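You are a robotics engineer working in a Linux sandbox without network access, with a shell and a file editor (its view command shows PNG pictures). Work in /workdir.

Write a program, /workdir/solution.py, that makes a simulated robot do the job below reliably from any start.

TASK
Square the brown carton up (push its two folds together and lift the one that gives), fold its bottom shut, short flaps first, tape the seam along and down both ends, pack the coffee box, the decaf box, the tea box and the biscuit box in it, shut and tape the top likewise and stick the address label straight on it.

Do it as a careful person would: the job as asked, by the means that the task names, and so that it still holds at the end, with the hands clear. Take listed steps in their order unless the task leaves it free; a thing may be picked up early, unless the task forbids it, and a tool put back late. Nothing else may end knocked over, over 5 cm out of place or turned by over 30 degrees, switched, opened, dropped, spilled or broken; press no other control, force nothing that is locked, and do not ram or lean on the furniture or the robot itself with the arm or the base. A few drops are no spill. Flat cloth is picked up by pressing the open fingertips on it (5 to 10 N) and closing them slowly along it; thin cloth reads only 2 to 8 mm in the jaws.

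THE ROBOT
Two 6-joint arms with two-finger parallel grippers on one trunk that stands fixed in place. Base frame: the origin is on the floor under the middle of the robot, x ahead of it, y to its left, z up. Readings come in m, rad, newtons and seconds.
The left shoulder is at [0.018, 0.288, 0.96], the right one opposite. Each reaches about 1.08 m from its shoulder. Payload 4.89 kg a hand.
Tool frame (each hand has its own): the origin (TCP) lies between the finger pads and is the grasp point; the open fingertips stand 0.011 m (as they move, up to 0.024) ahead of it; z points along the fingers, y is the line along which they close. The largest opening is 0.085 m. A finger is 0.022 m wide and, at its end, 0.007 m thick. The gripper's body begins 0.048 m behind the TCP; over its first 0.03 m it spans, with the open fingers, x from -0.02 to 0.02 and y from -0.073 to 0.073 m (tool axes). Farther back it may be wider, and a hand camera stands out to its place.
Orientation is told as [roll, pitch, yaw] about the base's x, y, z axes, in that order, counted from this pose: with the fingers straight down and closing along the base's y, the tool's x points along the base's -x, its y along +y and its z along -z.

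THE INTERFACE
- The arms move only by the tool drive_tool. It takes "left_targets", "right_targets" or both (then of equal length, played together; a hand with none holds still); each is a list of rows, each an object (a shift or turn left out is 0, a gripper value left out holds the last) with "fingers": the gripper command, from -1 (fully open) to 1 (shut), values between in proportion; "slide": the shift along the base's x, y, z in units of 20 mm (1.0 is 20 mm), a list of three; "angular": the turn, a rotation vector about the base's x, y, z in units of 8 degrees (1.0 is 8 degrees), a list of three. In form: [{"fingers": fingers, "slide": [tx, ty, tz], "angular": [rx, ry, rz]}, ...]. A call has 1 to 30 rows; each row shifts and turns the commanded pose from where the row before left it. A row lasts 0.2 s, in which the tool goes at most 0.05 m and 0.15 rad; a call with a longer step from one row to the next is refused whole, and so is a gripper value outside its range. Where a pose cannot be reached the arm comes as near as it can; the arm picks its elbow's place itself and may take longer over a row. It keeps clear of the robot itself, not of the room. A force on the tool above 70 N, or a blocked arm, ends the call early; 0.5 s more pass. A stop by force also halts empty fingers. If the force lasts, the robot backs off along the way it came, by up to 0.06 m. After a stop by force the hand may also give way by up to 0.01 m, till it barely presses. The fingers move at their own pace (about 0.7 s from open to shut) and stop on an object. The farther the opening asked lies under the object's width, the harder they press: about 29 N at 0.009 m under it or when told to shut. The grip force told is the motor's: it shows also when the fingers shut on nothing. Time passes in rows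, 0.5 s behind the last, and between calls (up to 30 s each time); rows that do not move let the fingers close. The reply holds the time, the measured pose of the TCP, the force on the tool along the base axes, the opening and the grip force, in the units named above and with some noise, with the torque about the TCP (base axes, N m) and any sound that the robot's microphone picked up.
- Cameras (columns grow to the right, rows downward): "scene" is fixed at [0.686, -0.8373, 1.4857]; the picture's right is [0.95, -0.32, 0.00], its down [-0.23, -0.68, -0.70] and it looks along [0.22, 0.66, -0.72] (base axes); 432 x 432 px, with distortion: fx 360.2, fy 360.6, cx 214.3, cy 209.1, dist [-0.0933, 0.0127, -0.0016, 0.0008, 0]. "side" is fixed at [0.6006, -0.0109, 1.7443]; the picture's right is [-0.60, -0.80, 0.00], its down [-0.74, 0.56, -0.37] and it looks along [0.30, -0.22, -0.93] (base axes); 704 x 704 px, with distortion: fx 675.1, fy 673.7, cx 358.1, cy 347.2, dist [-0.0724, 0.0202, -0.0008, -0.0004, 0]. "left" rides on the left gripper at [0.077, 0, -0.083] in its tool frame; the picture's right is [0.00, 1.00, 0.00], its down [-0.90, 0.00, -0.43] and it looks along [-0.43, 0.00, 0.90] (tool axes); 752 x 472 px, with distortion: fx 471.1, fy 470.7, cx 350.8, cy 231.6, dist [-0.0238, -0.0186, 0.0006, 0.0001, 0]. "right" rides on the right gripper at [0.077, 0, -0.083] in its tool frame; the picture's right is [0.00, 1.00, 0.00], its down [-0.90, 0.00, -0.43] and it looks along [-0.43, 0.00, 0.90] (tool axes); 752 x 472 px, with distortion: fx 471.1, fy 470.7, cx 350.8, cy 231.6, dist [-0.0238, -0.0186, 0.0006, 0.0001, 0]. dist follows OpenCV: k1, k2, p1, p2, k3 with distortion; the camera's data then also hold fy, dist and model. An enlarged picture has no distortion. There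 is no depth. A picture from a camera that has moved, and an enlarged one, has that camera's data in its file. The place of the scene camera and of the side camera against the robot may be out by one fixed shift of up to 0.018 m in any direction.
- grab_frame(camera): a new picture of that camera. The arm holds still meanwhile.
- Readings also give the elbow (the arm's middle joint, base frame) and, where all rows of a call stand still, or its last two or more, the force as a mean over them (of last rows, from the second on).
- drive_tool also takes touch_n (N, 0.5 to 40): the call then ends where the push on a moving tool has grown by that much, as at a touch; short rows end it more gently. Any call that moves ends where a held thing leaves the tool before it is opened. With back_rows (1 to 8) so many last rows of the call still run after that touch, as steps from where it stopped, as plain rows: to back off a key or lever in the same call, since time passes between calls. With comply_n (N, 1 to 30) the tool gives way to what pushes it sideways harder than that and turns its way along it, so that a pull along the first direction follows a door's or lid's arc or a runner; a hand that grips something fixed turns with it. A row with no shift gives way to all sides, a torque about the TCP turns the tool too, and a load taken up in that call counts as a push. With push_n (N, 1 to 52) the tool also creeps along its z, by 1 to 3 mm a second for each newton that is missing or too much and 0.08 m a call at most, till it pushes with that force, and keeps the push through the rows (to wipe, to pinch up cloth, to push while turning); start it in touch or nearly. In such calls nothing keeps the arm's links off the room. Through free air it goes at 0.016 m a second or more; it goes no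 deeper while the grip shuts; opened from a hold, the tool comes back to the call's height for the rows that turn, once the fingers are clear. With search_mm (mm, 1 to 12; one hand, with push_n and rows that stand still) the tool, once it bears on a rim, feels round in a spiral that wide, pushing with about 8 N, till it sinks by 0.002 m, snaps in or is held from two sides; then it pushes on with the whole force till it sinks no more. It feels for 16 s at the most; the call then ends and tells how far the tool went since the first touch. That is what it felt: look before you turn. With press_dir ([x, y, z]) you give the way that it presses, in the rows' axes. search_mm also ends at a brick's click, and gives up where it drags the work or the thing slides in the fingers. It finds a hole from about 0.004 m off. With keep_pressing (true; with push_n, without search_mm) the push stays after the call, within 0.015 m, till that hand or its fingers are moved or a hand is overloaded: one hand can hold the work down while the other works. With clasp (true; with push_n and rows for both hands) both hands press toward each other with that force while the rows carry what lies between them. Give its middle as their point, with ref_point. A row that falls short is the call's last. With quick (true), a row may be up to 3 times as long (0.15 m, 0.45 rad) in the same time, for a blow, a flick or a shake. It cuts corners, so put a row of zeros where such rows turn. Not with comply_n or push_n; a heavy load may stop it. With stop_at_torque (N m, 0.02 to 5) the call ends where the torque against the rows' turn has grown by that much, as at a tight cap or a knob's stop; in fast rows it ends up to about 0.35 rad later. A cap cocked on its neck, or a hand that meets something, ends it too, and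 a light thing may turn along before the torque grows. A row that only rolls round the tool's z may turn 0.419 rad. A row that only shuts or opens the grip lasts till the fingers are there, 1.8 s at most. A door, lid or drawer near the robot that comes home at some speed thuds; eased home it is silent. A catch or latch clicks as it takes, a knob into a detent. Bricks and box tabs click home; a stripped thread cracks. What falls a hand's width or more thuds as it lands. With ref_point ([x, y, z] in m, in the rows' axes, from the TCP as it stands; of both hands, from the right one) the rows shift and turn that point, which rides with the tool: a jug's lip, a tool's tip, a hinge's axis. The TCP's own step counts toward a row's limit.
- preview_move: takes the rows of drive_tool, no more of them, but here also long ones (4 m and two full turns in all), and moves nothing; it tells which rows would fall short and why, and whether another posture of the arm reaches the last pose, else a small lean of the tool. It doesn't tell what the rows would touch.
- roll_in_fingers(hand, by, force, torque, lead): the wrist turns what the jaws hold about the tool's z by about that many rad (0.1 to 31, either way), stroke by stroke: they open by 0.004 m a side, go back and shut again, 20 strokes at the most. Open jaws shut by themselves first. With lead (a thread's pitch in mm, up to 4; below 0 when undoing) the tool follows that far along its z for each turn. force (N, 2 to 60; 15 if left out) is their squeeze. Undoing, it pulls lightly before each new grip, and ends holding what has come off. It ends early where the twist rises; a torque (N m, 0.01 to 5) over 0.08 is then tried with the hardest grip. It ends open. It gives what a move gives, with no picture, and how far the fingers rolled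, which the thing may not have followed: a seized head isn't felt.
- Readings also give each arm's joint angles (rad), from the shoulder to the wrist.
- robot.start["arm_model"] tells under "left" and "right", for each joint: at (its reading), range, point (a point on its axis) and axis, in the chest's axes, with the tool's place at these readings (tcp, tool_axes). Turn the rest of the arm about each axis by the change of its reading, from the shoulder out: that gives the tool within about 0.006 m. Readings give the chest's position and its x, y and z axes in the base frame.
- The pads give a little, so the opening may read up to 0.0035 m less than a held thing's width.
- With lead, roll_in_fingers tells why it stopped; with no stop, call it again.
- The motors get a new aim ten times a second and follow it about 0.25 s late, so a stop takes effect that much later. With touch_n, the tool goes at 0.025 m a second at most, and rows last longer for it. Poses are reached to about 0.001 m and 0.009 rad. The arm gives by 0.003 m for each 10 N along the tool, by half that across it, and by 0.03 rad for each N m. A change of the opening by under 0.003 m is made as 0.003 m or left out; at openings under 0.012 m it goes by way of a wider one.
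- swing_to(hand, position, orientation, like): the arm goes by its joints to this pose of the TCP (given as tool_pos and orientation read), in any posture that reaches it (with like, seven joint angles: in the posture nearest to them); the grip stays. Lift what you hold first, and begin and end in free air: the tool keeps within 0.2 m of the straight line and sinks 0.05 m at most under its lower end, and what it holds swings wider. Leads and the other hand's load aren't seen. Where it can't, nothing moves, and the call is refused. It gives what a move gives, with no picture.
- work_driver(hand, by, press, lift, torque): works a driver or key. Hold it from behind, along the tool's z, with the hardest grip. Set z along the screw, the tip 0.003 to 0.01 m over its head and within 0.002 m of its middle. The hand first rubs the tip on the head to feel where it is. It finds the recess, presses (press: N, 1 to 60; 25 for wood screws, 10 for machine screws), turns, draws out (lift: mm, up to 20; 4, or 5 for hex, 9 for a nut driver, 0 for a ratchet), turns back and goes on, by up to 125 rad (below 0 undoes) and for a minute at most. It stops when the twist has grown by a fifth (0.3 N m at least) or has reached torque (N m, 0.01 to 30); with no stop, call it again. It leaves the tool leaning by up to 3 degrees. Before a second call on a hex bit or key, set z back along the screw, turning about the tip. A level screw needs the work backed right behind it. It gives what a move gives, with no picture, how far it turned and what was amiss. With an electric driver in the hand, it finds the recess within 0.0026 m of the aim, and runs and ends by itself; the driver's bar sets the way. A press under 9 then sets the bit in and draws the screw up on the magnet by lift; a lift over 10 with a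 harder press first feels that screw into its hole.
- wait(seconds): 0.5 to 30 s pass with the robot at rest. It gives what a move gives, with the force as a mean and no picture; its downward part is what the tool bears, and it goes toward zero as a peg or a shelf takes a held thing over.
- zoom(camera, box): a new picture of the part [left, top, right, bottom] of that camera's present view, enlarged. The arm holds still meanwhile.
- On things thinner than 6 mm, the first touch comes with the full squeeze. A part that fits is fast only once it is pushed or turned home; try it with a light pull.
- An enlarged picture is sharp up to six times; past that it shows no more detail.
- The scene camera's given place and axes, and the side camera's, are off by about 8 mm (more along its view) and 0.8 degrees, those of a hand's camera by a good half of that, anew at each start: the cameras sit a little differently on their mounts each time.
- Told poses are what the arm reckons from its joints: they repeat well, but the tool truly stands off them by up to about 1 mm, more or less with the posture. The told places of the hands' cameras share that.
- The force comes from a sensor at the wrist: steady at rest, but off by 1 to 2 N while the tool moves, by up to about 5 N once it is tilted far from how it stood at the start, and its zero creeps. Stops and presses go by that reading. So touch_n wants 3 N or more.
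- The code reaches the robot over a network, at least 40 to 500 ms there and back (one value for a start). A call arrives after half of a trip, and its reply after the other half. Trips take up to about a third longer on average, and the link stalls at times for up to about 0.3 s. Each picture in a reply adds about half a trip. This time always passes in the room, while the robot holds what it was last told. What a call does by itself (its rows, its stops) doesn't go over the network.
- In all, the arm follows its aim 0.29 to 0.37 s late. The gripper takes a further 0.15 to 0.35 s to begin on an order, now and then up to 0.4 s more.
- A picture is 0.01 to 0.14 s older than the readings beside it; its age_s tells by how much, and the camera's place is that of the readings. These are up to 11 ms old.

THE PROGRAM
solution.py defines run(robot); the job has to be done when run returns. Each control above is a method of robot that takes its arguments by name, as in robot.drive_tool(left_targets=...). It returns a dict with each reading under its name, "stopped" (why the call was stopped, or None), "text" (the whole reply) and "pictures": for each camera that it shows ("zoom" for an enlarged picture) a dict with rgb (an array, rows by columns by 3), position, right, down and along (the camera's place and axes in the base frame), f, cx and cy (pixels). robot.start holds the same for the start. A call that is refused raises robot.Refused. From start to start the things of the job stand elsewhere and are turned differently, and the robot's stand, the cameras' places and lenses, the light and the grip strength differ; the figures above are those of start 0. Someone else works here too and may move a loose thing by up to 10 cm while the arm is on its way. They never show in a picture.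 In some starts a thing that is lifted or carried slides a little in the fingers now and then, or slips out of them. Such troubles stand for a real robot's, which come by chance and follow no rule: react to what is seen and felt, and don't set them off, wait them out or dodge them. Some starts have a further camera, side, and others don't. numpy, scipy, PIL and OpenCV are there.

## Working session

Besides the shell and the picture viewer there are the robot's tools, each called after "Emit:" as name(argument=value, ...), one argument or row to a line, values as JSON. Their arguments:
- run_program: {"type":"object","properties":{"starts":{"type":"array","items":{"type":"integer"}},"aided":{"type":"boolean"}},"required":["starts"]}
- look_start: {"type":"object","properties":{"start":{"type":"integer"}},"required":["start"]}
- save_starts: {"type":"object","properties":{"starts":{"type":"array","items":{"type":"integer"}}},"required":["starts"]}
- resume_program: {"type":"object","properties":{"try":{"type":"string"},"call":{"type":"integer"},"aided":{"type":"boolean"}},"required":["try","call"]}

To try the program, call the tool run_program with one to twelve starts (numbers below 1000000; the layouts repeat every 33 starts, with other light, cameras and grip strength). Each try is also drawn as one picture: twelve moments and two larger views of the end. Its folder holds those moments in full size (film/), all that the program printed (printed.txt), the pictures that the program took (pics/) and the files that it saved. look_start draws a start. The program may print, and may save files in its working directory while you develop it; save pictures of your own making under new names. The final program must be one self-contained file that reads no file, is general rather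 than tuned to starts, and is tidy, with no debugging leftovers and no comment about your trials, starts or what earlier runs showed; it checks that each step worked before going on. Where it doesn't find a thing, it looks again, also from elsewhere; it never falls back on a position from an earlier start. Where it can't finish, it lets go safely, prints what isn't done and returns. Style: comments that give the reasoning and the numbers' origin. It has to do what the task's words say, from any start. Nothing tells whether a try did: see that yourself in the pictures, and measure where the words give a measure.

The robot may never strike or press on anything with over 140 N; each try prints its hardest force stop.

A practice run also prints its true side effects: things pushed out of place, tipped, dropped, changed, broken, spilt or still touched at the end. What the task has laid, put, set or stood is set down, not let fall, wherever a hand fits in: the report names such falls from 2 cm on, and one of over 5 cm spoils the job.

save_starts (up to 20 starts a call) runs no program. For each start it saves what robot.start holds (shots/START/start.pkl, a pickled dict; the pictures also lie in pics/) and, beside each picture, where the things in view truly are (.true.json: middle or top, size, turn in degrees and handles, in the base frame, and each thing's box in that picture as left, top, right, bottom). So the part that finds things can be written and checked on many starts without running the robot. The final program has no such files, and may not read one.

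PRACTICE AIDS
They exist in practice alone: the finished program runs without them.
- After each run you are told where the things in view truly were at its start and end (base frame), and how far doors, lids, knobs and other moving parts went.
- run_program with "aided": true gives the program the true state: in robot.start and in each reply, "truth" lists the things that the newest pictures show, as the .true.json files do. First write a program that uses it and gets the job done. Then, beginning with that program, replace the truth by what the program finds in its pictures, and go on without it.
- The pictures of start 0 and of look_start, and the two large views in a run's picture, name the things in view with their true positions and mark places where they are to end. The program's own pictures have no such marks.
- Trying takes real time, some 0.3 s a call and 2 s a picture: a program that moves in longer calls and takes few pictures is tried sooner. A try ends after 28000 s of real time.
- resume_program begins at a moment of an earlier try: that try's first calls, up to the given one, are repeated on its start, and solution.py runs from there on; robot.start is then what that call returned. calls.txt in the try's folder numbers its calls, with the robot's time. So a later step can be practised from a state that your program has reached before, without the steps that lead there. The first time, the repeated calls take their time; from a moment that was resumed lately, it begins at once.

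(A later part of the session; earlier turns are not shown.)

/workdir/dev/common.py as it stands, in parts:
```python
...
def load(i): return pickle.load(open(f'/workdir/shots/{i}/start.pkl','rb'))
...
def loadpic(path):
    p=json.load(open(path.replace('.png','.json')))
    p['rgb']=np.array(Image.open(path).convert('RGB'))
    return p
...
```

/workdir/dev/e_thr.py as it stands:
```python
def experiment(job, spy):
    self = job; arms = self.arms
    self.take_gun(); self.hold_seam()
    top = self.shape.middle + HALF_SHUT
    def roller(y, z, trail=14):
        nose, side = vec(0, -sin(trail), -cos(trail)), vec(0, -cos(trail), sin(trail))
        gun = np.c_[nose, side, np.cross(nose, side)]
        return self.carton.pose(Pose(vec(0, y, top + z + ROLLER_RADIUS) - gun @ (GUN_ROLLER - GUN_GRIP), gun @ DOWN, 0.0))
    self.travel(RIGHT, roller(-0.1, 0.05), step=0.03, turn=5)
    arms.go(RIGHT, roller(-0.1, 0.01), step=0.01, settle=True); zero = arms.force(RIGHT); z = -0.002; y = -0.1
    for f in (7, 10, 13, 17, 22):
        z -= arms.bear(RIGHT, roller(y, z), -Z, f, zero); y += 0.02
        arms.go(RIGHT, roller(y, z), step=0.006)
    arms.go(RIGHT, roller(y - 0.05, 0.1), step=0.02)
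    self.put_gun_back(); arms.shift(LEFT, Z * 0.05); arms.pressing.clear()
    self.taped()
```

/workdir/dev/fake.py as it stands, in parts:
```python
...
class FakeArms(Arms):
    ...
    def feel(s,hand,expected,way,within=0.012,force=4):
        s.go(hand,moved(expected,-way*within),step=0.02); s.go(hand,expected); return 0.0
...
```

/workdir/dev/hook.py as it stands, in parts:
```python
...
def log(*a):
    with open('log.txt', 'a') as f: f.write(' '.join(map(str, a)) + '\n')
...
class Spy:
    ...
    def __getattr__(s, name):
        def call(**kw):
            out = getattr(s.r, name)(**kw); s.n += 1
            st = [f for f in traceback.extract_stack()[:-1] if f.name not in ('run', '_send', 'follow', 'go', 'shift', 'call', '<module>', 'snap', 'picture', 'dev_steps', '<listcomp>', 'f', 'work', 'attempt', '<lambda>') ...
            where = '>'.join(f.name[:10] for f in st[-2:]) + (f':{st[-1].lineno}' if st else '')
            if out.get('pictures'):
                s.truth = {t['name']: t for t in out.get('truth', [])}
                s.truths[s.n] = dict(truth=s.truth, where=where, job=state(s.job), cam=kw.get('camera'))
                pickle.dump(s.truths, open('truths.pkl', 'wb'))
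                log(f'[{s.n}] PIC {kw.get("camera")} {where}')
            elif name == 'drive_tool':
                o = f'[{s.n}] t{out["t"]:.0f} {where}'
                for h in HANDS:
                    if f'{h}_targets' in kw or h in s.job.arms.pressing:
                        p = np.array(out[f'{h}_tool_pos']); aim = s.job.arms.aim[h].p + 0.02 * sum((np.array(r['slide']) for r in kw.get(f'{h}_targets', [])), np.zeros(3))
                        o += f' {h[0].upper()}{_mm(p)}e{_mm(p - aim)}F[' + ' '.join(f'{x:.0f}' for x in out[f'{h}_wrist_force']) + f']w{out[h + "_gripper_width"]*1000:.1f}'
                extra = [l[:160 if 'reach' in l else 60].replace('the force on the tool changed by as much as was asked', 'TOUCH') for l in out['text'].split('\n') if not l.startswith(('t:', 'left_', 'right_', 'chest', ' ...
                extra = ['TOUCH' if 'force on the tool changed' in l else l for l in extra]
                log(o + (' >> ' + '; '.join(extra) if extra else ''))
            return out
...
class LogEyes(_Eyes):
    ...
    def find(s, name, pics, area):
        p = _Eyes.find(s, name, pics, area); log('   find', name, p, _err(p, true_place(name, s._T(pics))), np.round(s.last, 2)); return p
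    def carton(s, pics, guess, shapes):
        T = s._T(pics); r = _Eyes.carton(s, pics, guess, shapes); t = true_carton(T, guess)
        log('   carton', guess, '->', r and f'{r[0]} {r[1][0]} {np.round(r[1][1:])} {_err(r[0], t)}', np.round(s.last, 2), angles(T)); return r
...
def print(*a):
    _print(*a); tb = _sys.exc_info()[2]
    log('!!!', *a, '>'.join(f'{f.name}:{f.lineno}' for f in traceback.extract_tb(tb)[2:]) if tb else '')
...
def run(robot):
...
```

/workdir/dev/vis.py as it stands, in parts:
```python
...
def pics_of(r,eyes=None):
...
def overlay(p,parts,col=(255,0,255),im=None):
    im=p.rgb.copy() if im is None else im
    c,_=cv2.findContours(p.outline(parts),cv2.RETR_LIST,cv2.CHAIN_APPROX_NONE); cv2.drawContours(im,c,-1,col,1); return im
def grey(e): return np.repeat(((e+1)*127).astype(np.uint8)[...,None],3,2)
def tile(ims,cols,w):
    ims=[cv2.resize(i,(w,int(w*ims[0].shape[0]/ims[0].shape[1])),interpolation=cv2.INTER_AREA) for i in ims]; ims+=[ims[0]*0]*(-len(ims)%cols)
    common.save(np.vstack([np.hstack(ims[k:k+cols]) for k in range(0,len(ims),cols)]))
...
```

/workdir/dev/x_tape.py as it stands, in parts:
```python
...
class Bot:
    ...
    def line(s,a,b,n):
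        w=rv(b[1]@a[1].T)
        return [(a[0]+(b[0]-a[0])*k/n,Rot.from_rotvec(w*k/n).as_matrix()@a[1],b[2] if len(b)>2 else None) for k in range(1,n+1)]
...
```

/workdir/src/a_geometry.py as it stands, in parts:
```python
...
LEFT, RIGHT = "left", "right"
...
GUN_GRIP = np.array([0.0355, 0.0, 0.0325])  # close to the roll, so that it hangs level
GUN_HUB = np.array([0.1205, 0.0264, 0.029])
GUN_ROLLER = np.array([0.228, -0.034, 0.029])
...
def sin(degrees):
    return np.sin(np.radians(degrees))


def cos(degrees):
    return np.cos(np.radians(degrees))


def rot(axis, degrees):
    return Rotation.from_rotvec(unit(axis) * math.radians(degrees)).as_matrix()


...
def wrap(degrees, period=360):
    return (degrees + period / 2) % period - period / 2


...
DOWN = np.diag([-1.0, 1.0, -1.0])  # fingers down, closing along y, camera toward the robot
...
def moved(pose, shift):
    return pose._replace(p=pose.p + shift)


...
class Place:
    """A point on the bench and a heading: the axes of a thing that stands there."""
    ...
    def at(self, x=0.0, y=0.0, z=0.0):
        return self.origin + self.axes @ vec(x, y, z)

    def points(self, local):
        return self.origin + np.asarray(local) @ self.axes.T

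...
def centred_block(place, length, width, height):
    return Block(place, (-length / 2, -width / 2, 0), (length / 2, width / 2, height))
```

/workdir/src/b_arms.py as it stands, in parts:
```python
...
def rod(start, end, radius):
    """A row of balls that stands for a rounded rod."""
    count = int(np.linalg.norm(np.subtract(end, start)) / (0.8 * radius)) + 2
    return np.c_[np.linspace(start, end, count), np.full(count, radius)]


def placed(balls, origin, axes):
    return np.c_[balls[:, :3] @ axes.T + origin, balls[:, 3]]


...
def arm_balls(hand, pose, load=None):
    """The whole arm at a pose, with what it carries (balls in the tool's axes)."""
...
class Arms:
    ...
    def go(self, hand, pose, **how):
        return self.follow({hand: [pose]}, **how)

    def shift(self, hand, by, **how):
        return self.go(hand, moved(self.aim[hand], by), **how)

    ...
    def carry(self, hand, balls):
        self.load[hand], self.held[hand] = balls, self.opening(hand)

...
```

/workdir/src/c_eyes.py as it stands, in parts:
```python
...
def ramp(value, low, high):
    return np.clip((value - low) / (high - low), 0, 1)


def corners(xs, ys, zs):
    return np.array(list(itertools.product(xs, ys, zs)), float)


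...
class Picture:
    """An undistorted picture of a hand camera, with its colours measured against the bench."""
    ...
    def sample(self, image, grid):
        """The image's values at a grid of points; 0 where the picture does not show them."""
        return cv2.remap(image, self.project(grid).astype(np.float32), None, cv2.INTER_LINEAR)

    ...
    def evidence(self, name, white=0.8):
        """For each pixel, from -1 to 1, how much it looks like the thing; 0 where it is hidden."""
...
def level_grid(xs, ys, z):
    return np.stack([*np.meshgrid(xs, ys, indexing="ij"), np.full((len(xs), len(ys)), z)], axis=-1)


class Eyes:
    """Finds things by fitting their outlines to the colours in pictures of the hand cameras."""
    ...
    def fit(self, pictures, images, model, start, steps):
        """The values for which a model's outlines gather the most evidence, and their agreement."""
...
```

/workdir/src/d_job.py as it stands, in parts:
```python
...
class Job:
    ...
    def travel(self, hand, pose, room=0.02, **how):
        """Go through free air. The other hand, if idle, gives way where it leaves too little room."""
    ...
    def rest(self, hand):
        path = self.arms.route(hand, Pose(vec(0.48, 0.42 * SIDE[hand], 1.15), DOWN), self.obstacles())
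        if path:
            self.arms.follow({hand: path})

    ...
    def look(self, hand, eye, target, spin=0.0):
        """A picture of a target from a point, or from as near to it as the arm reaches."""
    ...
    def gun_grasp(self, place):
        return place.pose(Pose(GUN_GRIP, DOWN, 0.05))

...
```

```bash
cd /workdir; for d in runs/041_*; do echo "## $d"; grep -B3 -A0 "has lost what" $d/log.txt | cut -c1-220; done
```

```text
## runs/041_start10
[138] t345 seal>lay_tape:1429 L[688 -76 971]e[0 0 40]F[0 0 0]w0.0
[139] t352 put_gun_ba>travel:853 R[793 -471 898]e[162 -302 -288]F[1 -0 -4]w22.0
[140] t354 put_gun_ba>travel:853 R[770 -524 861]e[-23 -52 -38]F[2 0 -0]w0.0 >> heard: thud; stopped in row 6 (right hand): the held thing left the tool;
!!! Could not shut and tape the bottom: the right hand has lost what it carried. <lambda>:1556>seal:1444>put_gun_back:1365>travel:853>follow:306>_send:399
## runs/041_start51
[25] t74 move_box>take_box:984 L[696 91 779]e[-0 -0 -45]F[0 0 0]w72.4
[26] t76 take_box>grip:329 L[696 91 779]e[-0 -0 0]F[0 0 1]w51.3
[27] t78 move_box>take_box:991 L[696 91 838]e[-1 -0 60]F[-0 0 -0]w47.5 >> stopped in row 5 (left hand): the held thing left the tool; 
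!!! Could not square the carton: the left hand has lost what it carried. square:1195>bring_flat:1116>clear:1059>move_box:1020>take_box:991>shift:326>go:323>follow:306>_send:399
## runs/041_start62
[67] PIC right see_carton>look:877
   carton (0.835 -0.383 -3.2) -> (0.836 -0.380 -3.5) flat [90.  0.  0.  0.] err 0,-1,0.5 0.98 kbf=0 ktf=0 kw=178 fbf=0 ftf=0 lbf=0 ltf=0 lw=2 rbf=-0 rtf=-0 rw=2
[68] t195 bring_flat>travel:853 L[839 -212 821]e[139 -10 -270]F[-2 1 0]w0.0
!!! Could not square the carton: the left hand has lost what it carried. square:1195>bring_flat:1129>travel:853>follow:306>_send:399
## runs/041_start73
[23] t70 take_box>grip:329 R[666 -88 780]e[-0 -0 0]F[0 0 1]w55.3
[24] t71 move_box>take_box:991 R[666 -89 840]e[0 -1 60]F[-0 0 0]w55.3
[25] t74 park_box>travel:853 R[658 90 830]e[-8 178 -10]F[-0 0 1]w52.0 >> stopped in row 9 (right hand): the held thing left the tool;
!!! Could not square the carton: the right hand has lost what it carried. square:1195>bring_flat:1116>clear:1059>move_box:1021>park_box:1028>travel:853>follow:306>_send:399
--
[288] t781 hold_seam>bear:346 L[652 -69 938]e[1 -0 8]F[-2 -1 22]w66.0
[289] t788 lay_tape>travel:853 L[652 -69 938]e[1 0 11]F[-2 -2 22]w66.0 R[799 -524 921]e[29 165 79]F[1 -1 -6]w22.0
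[290] t790 lay_tape>travel:853 L[652 -68 941]e[1 0 14]F[-3 1 7]w64.0 R[808 -475 960]e[8 49 38]F[1 -1 -3]w0.0 >> stopped in row 7 (right hand): the held thing left the tool;
!!! Could not shut and tape the bottom: the right hand has lost what it carried. <lambda>:1556>seal:1443>lay_tape:1400>travel:853>follow:306>_send:399
```

```bash
cd /workdir; cat dev/vis.py; cat dev/mont.py; cat dev/fake.py
```

```text
"""Offline use of the program's vision on a run's pictures."""
import sys,glob,types,time; sys.path.insert(0,'/workdir/dev')
import common, pickle
src=''.join(open(f).read() for f in sorted(glob.glob('/workdir/src/[a-z]_*.py')))
exec(compile(src+open('/workdir/dev/hook.py').read(),'src','exec'))
def pics_of(r,eyes=None):
    d=common.run(r); T=pickle.load(open(d+'/truths.pkl','rb')); files=[f for f in sorted(glob.glob(d+'/pics/*.png')) if not f.split('/')[-1].startswith('000')]
    out={}
    for (n,t),f in zip(T.items(),files):
        if t['cam'] not in HANDS: continue
        try: st=pickle.loads(t['job'])
        except Exception:
            class U(pickle.Unpickler):
                def find_class(s,m,nm): return (lambda *a:a) and type('S',(),{'__new__':lambda c,*a:a}) if nm=='Shape' else super().find_class(m,nm)
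            import io; st=U(io.BytesIO(t['job'])).load()
        A=st['arms']; h=OTHER[t['cam']]; balls=arm_balls(h,A['aim'][h],A['load'][h])
        mount=st['eyes']['mounts'][t['cam']] if 'mounts' in st['eyes'] else np.zeros(6)
        p=Picture(t['cam'],common.loadpic(f),mount,A['aim'][t['cam']],balls); p.truth=t['truth']; p.where=t['where']; p.st=st; p.n=n; out[n]=p
    return out
def overlay(p,parts,col=(255,0,255),im=None):
    im=p.rgb.copy() if im is None else im
    c,_=cv2.findContours(p.outline(parts),cv2.RETR_LIST,cv2.CHAIN_APPROX_NONE); cv2.drawContours(im,c,-1,col,1); return im
def grey(e): return np.repeat(((e+1)*127).astype(np.uint8)[...,None],3,2)
def tile(ims,cols,w):
    ims=[cv2.resize(i,(w,int(w*ims[0].shape[0]/ims[0].shape[1])),interpolation=cv2.INTER_AREA) for i in ims]; ims+=[ims[0]*0]*(-len(ims)%cols)
    common.save(np.vstack([np.hstack(ims[k:k+cols]) for k in range(0,len(ims),cols)]))
def err(p,t,period=180): return 'None' if p is None else '?' if t is None else '%.1f,%.1f,%.1f'%(*(p.origin-t.origin)[:2]*1000,wrap(p.yaw-t.yaw,period))
import sys,glob,cv2,numpy as np,os
# usage: mont.py run cols cell [filter...]  -> /workdir/m.png
run=sys.argv[1]
if run=='last': run=sorted(glob.glob('/workdir/runs/*'),key=os.path.getmtime)[-1]
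elif not os.path.isdir(run): run=glob.glob(f'/workdir/runs/{run}*')[0]
cols=int(sys.argv[2]); cell=int(sys.argv[3]); flt=sys.argv[4:]
fs=[f for f in sorted(glob.glob(run+'/pics/*.png')) if not os.path.basename(f).startswith('000')]
if flt==['film']: fs=sorted(glob.glob(run+'/film/*.png'))
elif flt:
    def ok(f):
        b=os.path.basename(f); n=int(b.split('_')[0])
        for x in flt:
            if '-' in x:
                a,c=x.split('-')
                if int(a)<=n<=int(c): return True
            elif x.isdigit():
                if int(x)==n: return True
            elif x in b: return True
        return False
    fs=[f for f in fs if ok(f)]
ims=[cv2.imread(f) for f in fs]
ch=int(cell*max(i.shape[0]/i.shape[1] for i in ims))
out=[]
for f,im in zip(fs,ims):
    k=min(cell/im.shape[1],ch/im.shape[0]); im=cv2.resize(im,None,fx=k,fy=k,interpolation=cv2.INTER_AREA if k<1 else cv2.INTER_CUBIC)
    c=np.zeros((ch,cell,3),np.uint8); c[:im.shape[0],:im.shape[1]]=im[:ch,:cell]
    cv2.putText(c,os.path.basename(f)[:-4],(4,16),0,0.55,(0,255,255),2); out.append(c)
while len(out)%cols: out.append(out[0]*0)
cv2.imwrite('/workdir/m.png',np.vstack([np.hstack(out[i:i+cols]) for i in range(0,len(out),cols)]))
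print(run,len(fs))
"""Kinematics-only stand-in: runs the whole job on the 33 layouts, checks reach and arm gaps."""
import sys,glob,pickle,traceback,time; sys.path.insert(0,'/workdir/dev')
import common
src=''.join(open(f).read() for f in sorted(glob.glob('/workdir/src/[a-d]_*.py')))
exec(compile(src,'src','exec'))
LAY=pickle.load(open('/workdir/dev/lay2.pkl','rb'))
class FakeEyes:
    def __init__(s,robot): s.job=None; s.height=0.74
    def picture(s,*a): return None
    def bench(s,p): return Block(Place((s.L['edge'],0,0.74),0),(0,s.L['right'],-0.04),(0.8,s.L['left'],0))
    def find(s,name,p,area): return area.place if area.high[0]<0.5 else Place((*s.L[name][:2],0.74),s.L[name][2])
    def carton(s,p,guess,shapes): return guess,shapes[0]
    def label(s,p,guess,parts): return guess
    def __getattr__(s,n): return lambda *a,**k: True
class FakeArms(Arms):
    def __init__(s,robot):
        super().__init__(robot); s.worst={}; s.stage=''; s.calls=0; s.rows=0; s.w={}
    def pose(s,h): return s.aim[h] if hasattr(s,'aim') else super().pose(h)
    def force(s,h): return np.zeros(3)
    def opening(s,h):
        if not hasattr(s,'aim'): return OPEN
        w=s.aim[h].w
        return 0.022 if w==0 else w+0.003
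    def note(s,k,v):
        if v<dict(slack=0.003,joint=-0.01,arms=0.035).get(k,0.003):
            st=[f for f in traceback.extract_stack() if f.filename=='src' and f.name not in('follow','go','travel','shift','both','drive','above','look','press','dab')][-1]
            k=k+'@'+st.name[:12]
            if v<s.worst.get(k,(9,))[0]: s.worst[k]=(v,st.lineno)
    def _send(s,batch,touch):
        s.calls+=1; s.rows+=len(batch)
        for row in batch:
            s.aim.update(row); B={h:arm_balls(h,s.aim[h],s.load[h]) for h in HANDS}
            for h in row:
                k=posture(h,row[h]); s.note('slack',k.slack); s.note('joint',min((k.q-JOINT_LOW).min(),(JOINT_HIGH-k.q).min()))
                if s.job.bench:
                    n=len(hand_balls(row[h].w))+(0 if s.load[h] is None else len(s.load[h]))
                    s.note('arm-obst',min(b.gap(B[h][:-n]) for b in s.job.obstacles()))
                    o=[centred_block(s.job.label,0.1,0.11,LABEL_HEIGHT)]+(gun_blocks(s.job.gun)[1:] if s.job.gun else [])
                    s.note('hand-fixed',min(b.gap(B[h][-n:]) for b in o))
            s.note('arms',ball_gap(B[LEFT],B[RIGHT]))
    def feel(s,hand,expected,way,within=0.012,force=4):
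        s.go(hand,moved(expected,-way*within),step=0.02); s.go(hand,expected); return 0.0
    def bear(s,hand,pose,way,force,zero,give=GIVE,tries=5):
        s.go(hand,moved(pose,-way*force*GIVE*0.7)); s.pressing[hand]=s.aim[hand]; return 0.0
class Rb: pass
Eyes=FakeEyes; Arms=FakeArms
def one(i):
    r=Rb(); r.start=common.load(i); t=time.time()
    job=Job(r); job.eyes.L=LAY[i]; job.arms.job=job; moves=[]
    for f in ('move_box','drag_box','slide_aside'):
        def wrapf(f,g=getattr(job,f)): return lambda *a:(moves.append(f[0]+(a[0][0] if a else '')),g(*a))[1]
        setattr(job,f,wrapf(f))
    msg='ok'
    try:
        for name,step in job.steps(): step()
    except Trouble as e: msg=f'{name}: {e} '+'>'.join(f.name for f in traceback.extract_tb(e.__traceback__)[1:])
    w=job.arms.worst
    return f"{i} e={LAY[i]['edge']:.2f} y0={job.spot.origin[1] if job.spot else 0:.2f} {','.join(moves)} n={job.arms.calls} {time.time()-t:.0f}s "+' '.join(f"{k}:{v[1]}={v[0]*1000:.0f}" for k,v in w.items())+' | '+msg
if __name__=='__main__':
    from multiprocessing import Pool
    ids=[int(a) for a in sys.argv[1:]] or range(33)
    with Pool(2) as p:
        for o in p.imap(one,ids): print(o,flush=True)
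```

```bash
cd /workdir
python3 - <<'E'
import re
s=open('/workdir/dev/hook.py').read()
s=s.replace("""f']w{out[h + "_gripper_width"]*1000:.1f}'""","""f']w{out[h + "_gripper_width"]*1000:.1f}'
                        if s.job.arms.load[h] is not None: o += 'T[' + ' '.join(f'{x*100:.0f}' for x in out[f'{h}_ft_torque']) + ']'""")
open('/workdir/dev/hook.py','w').write(s)
E
cat > dev/e_gun.py <<'E'
def experiment(job, spy):
    self = job; arms = self.arms
    arms.aim = {h: arms.pose(h)._replace(w=w) for h, w in ((LEFT, 0.064), (RIGHT, 0.0))}
    wheel = [(*(GUN_HUB + (0.034 * cos(a), 0.034 * sin(a), 0)), 0.03) for a in range(0, 360, 45)]
    balls = np.vstack([rod((-0.055, 0, 0.03), (0.06, 0, 0.03), 0.017), wheel, *(rod((0.185, -0.015, z), (0.225, -0.033, z), 0.014) for z in (0.014, 0.044))])
    arms.carry(RIGHT, placed(balls - (*GUN_GRIP, 0), 0, DOWN)); self.gun = None
    arms.shift(LEFT, Z * 0.08, step=0.012)
    arms.pressing[RIGHT] = arms.aim[RIGHT]
    g = Place(arms.aim[RIGHT].p, self.carton.yaw)
    for eye, tgt in (((0, 0.28, 0.1), (0, 0, 0.02)), ((0.0, 0.24, 0.2), (0, 0, 0.04)), ((-0.08, 0.26, 0.12), (0, 0, 0.03))):
        try:
            self.look(LEFT, g.at(*eye), g.at(*tgt), self.carton.yaw - 90)
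        except Trouble as t: log(t)
    for k in range(3): arms.go(RIGHT, arms.aim[RIGHT], settle=True); log(arms.reply['right_ft_torque'], arms.reply['right_wrist_force'])
    self.rest(LEFT)
    pose = self.gun_grasp(self.gun_home)._replace(w=0.0)
    self.travel(RIGHT, moved(pose, Z * 0.08), step=0.03)
    for z in (0.05, 0.04, 0.03, 0.02, 0.01, 0.004, 0.0):
        if arms.go(RIGHT, moved(pose, Z * z), step=0.004, touch=15, settle=True): break
    arms.go(RIGHT, moved(pose, Z * 0.03), settle=True)
    arms.feel(RIGHT, pose, -Z)
E
python3 dev/build.py dev --pic 041_start73 132 --exp dev/e_gun.py
```

```text
resume /workdir/runs/041_start73 call 132
```

Emit:
resume_program(
  try="041_start73",
  call=142,
  aided=true,
)

```text
start 73: the program ran to its end; ended at 449 s after 23 calls; force stops 0; side effects: parcel gun is still touched; picture: runs/043_start73/film.png
truly, at the start (base frame, m): brown carton middle [0.696, -0.295, 0.742], turned -66.0 degrees; coffee box middle [0.679, -0.086, 0.761], turned 7.0 degrees; brown carton inside top [0.655, -0.314, 0.818], turned -66.0 degrees; decaf box middle [0.811, -0.072, 0.761], turned 90.0 degrees; tea box middle [0.934, -0.209, 0.76], turned 4.0 degrees; biscuit box middle [0.766, 0.088, 0.759], turned -71.0 degrees; address label middle [0.925, -0.034, 0.815], turned -92.0 degrees; brown carton front bottom flap middle [0.615, -0.332, 0.742], turned to 0.0 degrees (shut 90.0, open 0.0); label feeder middle [0.928, -0.034, 0.777], turned -92.0 degrees; brown carton left bottom flap middle [0.604, -0.298, 0.748], turned to 0.0 degrees (shut 90.0, open 0.0); brown carton back bottom flap middle [0.677, -0.469, 0.751], turned to 0.0 degrees (shut 90.0, open 0.0); brown carton left top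 flap middle [0.759, -0.228, 0.748], turned to 0.0 degrees (shut 90.0, open 0.0); brown carton left wall middle [0.681, -0.263, 0.748], turned to 2.0 degrees (shut 90.0, open 0.0); brown carton back wall middle [0.758, -0.432, 0.751], turned to 178.0 degrees (shut 90.0, open 0.0); brown carton front top flap middle [0.777, -0.259, 0.742], turned to 0.0 degrees (shut 90.0, open 0.0)
truly, at the end (base frame, m): brown carton middle [0.611, -0.197, 0.866], turned -70.0 degrees; coffee box middle [0.668, 0.09, 0.761], turned 0.0 degrees; brown carton inside top [0.682, -0.17, 0.911], turned -70.0 degrees; decaf box middle [0.669, 0.089, 0.803], turned 180.0 degrees; tea box middle [0.934, -0.209, 0.76], turned 4.0 degrees; biscuit box middle [0.766, 0.088, 0.759], turned -71.0 degrees; address label middle [0.925, -0.034, 0.815], turned -92.0 degrees; red tape gun middle [0.802, -0.642, 0.77], turned 21.0 degrees; brown carton right top flap middle [0.722, -0.276, 0.782], turned to -0.0 degrees (shut 90.0, open 0.0); brown carton right wall middle [0.722, -0.276, 0.866], turned to 88.9 degrees (shut 90.0, open 0.0); leaflet middle [1.161, -0.471, 0.873], turned -85.0 degrees
truly, parts that move: brown carton front bottom flap turns from 90 (shut) to 0 (open) degrees: 0 at the start, 0 to 90.3 on the way, 52.7 at the end; brown carton left bottom flap turns from 90 (shut) to 0 (open) degrees: 0 at the start, 0 to 90 on the way, 87.9 at the end; brown carton back bottom flap turns from 90 (shut) to 0 (open) degrees: 0 at the start, 0 to 90.3 on the way, 52.7 at the end; brown carton left top flap turns from 90 (shut) to 0 (open) degrees: 0 at the start, 0 to 0 on the way, 0 at the end; brown carton left wall turns from 90 (shut) to 0 (open) degrees: 2 at the start, 2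 to 89.2 on the way, 88.9 at the end; brown carton back wall turns from 90 (shut) to 0 (open) degrees: 178 at the start, 90.8 to 178 on the way, 91.1 at the end; brown carton front top flap turns from 90 (shut) to 0 (open) degrees: 0 at the start, 0 to 1.3 on the way, 0.6 at the end; brown carton right bottom flap turns from 90 (shut) to 0 (open) degrees: 87.1 at the start, 87.1 to 90 on the way, 87.9 at the end
```

```bash
cd /workdir; dev/l 40; python3 dev/mont.py last 2 752
```

```text
/workdir/runs/043_start73/
[133] t396 experiment:1720 L[650 -83 993]e[-0 1 -25]F[-0 -1 -1]w63.3 >> stopped in row 6 (left hand): the held thing left the tool; 
[134] t398 experiment:1720 L[650 -84 1018]e[0 0 -0]F[-1 -1 -1]w63.3
[135] t400 look>travel:853 L[679 -171 1169]e[-0 -1 1]F[-2 -1 -1]w85.3 R[737 -327 1066]e[0 0 -0]F[0 -3 -8]w22.0T[8 -37 34]
[136] PIC left experiment>look:877
[137] t403 look>travel:853 L[674 -184 1239]e[-0 -0 0]F[-1 -1 -1]w85.3 R[737 -327 1066]e[0 -0 -0]F[0 -2 -8]w22.0T[9 -37 23]
[138] PIC left experiment>look:877
[139] t406 look>travel:853 L[638 -203 1184]e[-0 -0 0]F[-2 -2 -2]w85.3 R[737 -327 1066]e[0 0 0]F[1 -2 -8]w22.0T[10 -40 31]
[140] PIC left experiment>look:877
[141] t408 experiment:1727 R[737 -327 1066]e[0 0 -0]F[0 -2 -8]w22.0T[7 -35 31]
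[0.07, -0.35, 0.31] [0.4, -2.4, -7.9]
[142] t409 experiment:1727 R[737 -327 1066]e[0 0 -0]F[0 -2 -8]w22.0T[9 -41 31]
[0.09, -0.41, 0.31] [0.3, -2.4, -8.3]
[143] t411 experiment:1727 R[737 -327 1066]e[0 0 -0]F[0 -2 -8]w22.0T[9 -40 30]
[0.09, -0.4, 0.3] [0.4, -2.3, -8.2]
[144] t416 experiment>rest:858 L[480 420 1149]e[0 -0 -1]F[-0 -2 -0]w85.3
[145] t424 experiment>travel:853 R[775 -555 903]e[-1 -0 -1]F[1 -0 -5]w22.0T[14 34 3]
[146] t430 experiment>travel:853 R[763 -675 852]e[-0 0 0]F[-1 1 -3]w22.0T[-33 1 -1]
[147] t433 experiment:1732 R[763 -676 823]e[-0 -0 1]F[-0 0 -1]w22.0T[-12 -27 -2]
[148] t435 experiment:1732 R[763 -676 814]e[-0 -0 1]F[-0 -0 -1]w22.0T[-9 -18 1]
[149] t437 experiment:1732 R[763 -676 804]e[0 -0 1]F[0 -0 0]w22.0T[-9 -32 -7]
[150] t439 experiment:1732 R[763 -676 794]e[0 -0 2]F[-0 -0 -1]w22.0T[-11 -29 -2]
[151] t441 experiment:1732 R[763 -676 784]e[0 -0 1]F[-1 -0 1]w22.0T[-9 -40 -4]
[152] t443 experiment:1732 R[763 -676 778]e[1 -0 1]F[-1 -1 0]w22.0T[-3 -36 0]
[153] t445 experiment:1732 R[763 -676 774]e[1 -0 1]F[-1 -1 1]w22.0T[21 -11 4]
[154] t446 experiment:1733 R[762 -676 802]e[-0 -0 -0]F[0 -0 -4]w22.0T[-19 26 -2]
[155] t449 experiment>feel:334 R[763 -676 774]e[1 0 18]F[-0 0 -3]w22.0T[-20 9 1] >> stopped in row 11 (right hand): the force on the tool change
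/workdir/runs/043_start73 3
```

View /workdir/m.png

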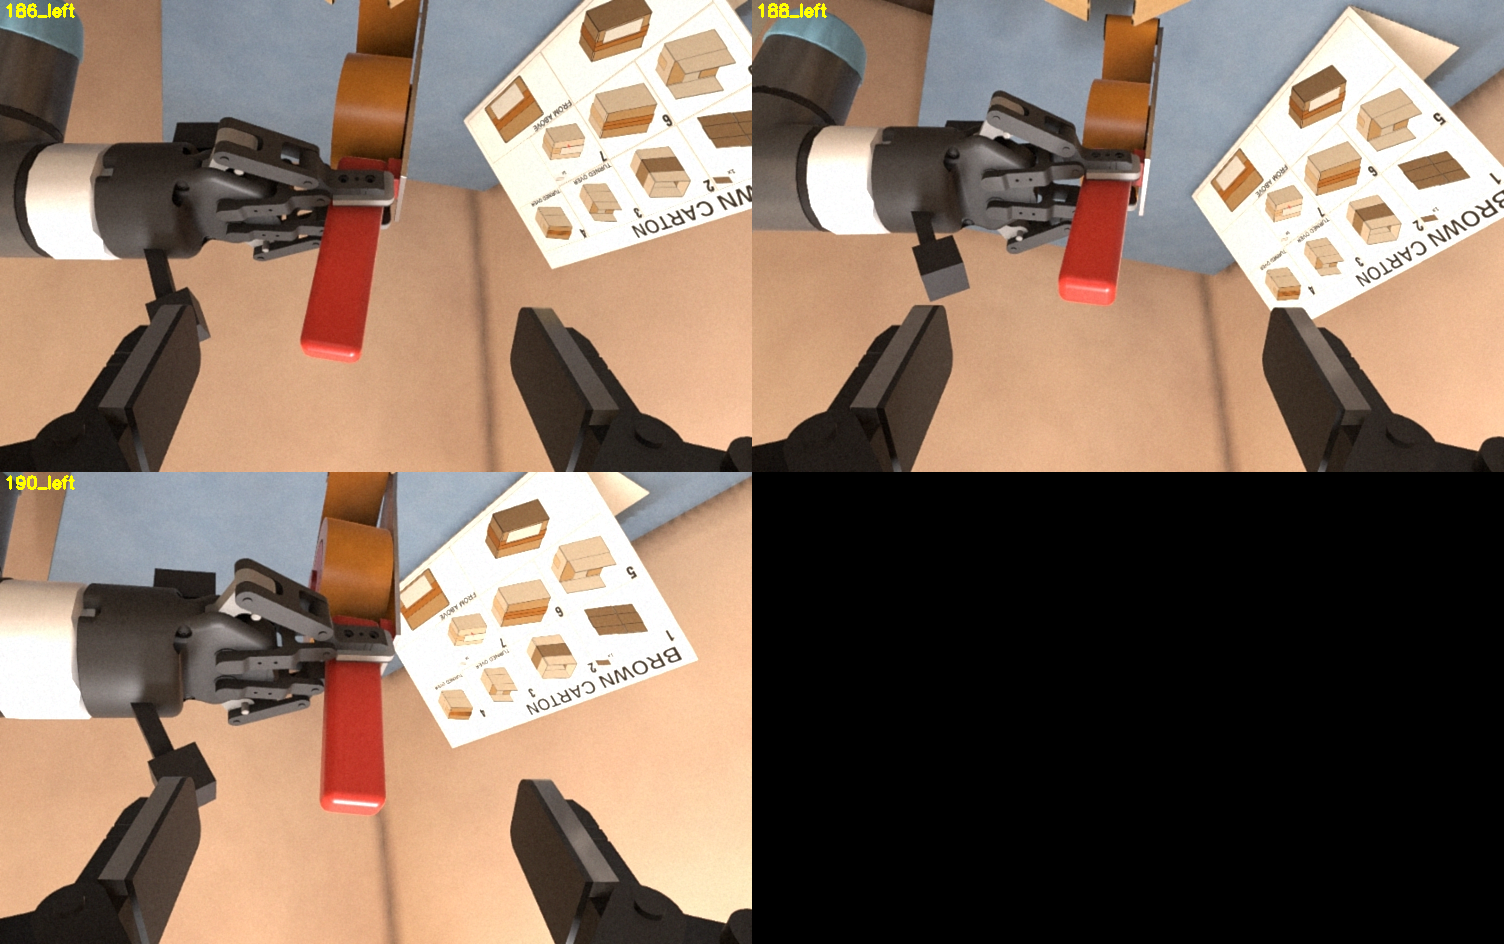

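```bash
cd /workdir; cat > dev/t_gun.py <<'E'
exec(open('/workdir/dev/vis.py').read())
d=common.run('043'); T=pickle.load(open(d+'/truths.pkl','rb')); files=[f for f in sorted(glob.glob(d+'/pics/*.png')) if not f.split('/')[-1].startswith('000')]
ims=[]
for (n,t),f in zip(T.items(),files):
    st=pickle.loads(t['job']); A=st['arms']; R=A['aim'][RIGHT]
    p=Picture(LEFT,common.loadpic(f),st['eyes']['mounts'][LEFT],A['aim'][LEFT],arm_balls(RIGHT,R))
    def model(v,which):
        G=R.R@DOWN@rot(Y,v[2]); o=R.p-G@(GUN_GRIP+(v[0],0,v[1]))
        handle=corners((-0.065,0.05),(-0.011,0.011),(0.0145,0.0435))
        roll=np.array([GUN_HUB+(0.056*cos(a),0.056*sin(a),z) for a in range(0,360,15) for z in (-0.024,0.024)])
        roller=np.array([GUN_ROLLER+(0.012*cos(a),0.012*sin(a),z) for a in range(0,360,30) for z in (-0.024,0.024)])
        return [o+q@G.T for q in [handle,roll,roller][:which]]
    E=Eyes(None)
    e1=p.evidence('gun'); like=ramp(p.chroma,1.0,1.4)*ramp(np.abs(wrap(p.hue+15)),38,32); e2=((2*like-1)*p.clear).astype(np.float32)
    im=p.rgb.copy()
    for e,w,c in ((e1,1,(0,255,0)),(e2,2,(255,0,255))):
        v,tot,ag=E.fit([p],[e],lambda v:model(v,w),(0,0,0),(0.004,0.004,4)); print(n,w,v*(1000,1000,1),ag, 'roller off',((model(v,3)[2].mean(0)-model((0,0,0),3)[2].mean(0))@R.R*1000).round(1))
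        overlay(p,model(v,3),c,im)
    ims+=[im,grey(e2)]
tile(ims,2,700)
E
python3 dev/t_gun.py
```

```text
136 1 [ 0.   1.5 10. ] 0.8617318272590637 roller off [ 3.8  0.  34.9]
136 2 [-6.125 -0.75   9.   ] 0.7512046098709106 roller off [-3.2 -0.  30.3]
138 1 [-1.125 -7.     4.   ] 0.7643285989761353 roller off [-0.9  0.   6.5]
138 2 [-14.75  -1.     9.  ] 0.5943319201469421 roller off [-11.8   0.   31.4]
140 1 [-0.25  -4.375  6.125] 0.7830142378807068 roller off [ 0.8 -0.  16.2]
140 2 [-9.5    0.375 10.   ] 0.6402907967567444 roller off [-5.8  0.  35.4]
```

View /workdir/m.png

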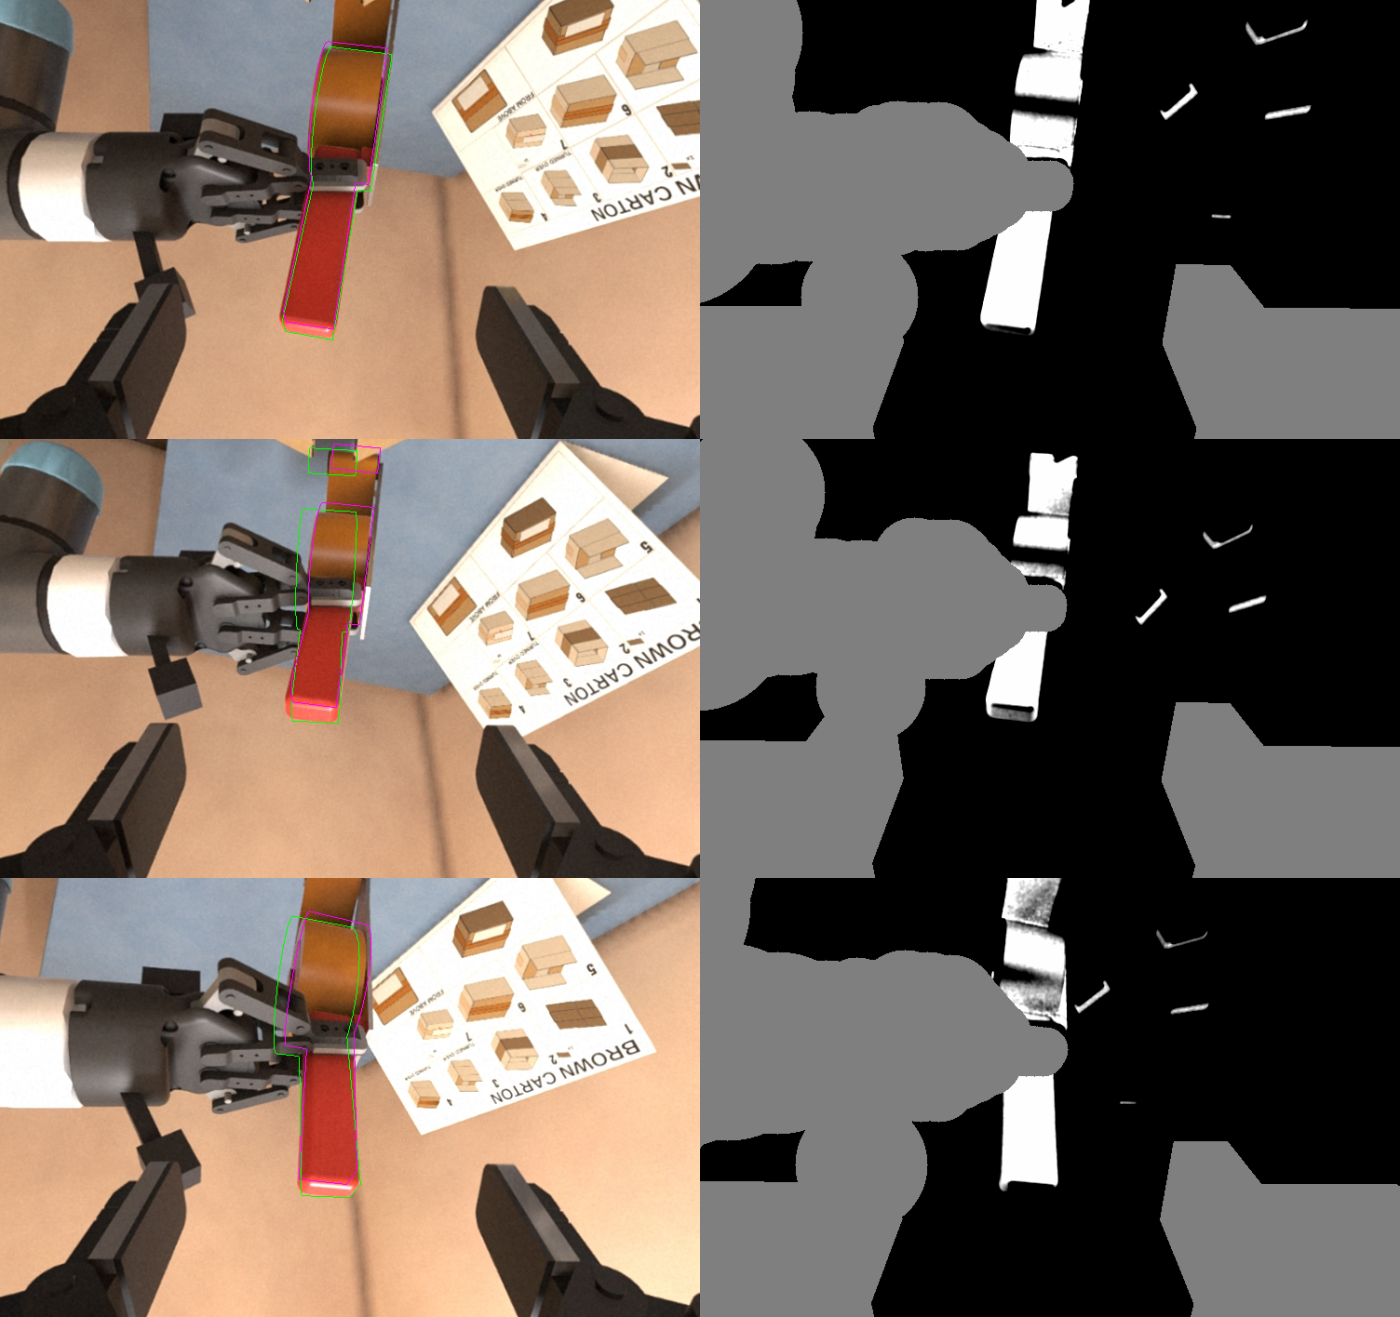

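```bash
cd /workdir; cat > dev/t2.py <<'E'
exec(open('/workdir/dev/vis.py').read())
ims=[]
for r in ('041_start73','041_start10'):
  P=pics_of(r)
  for n,p in P.items():
    if 'take_gun' in p.where:
        E=Eyes(None); g=E.find('gun',[p],centred_block(p.st['job']['gun'] or p.st['job']['gun_home'],0.25,0.25,0))
        xs,ys=np.arange(-0.08,0.26,0.0004),np.arange(0.09,-0.06,-0.0004)
        grid=g.points(level_grid(xs,ys,0.043).reshape(-1,3)).reshape(len(xs),len(ys),3).transpose(1,0,2)
        im=p.sample(p.rgb,grid).copy()
        for x in (0,0.0355,0.05,0.06): cv2.line(im,(int((x+0.08)/0.0004),150),(int((x+0.08)/0.0004),170),(0,255,0),1)
        ims.append(im); break
tile(ims,1,850)
E
python3 dev/t2.py
```

```text
(no output)
```

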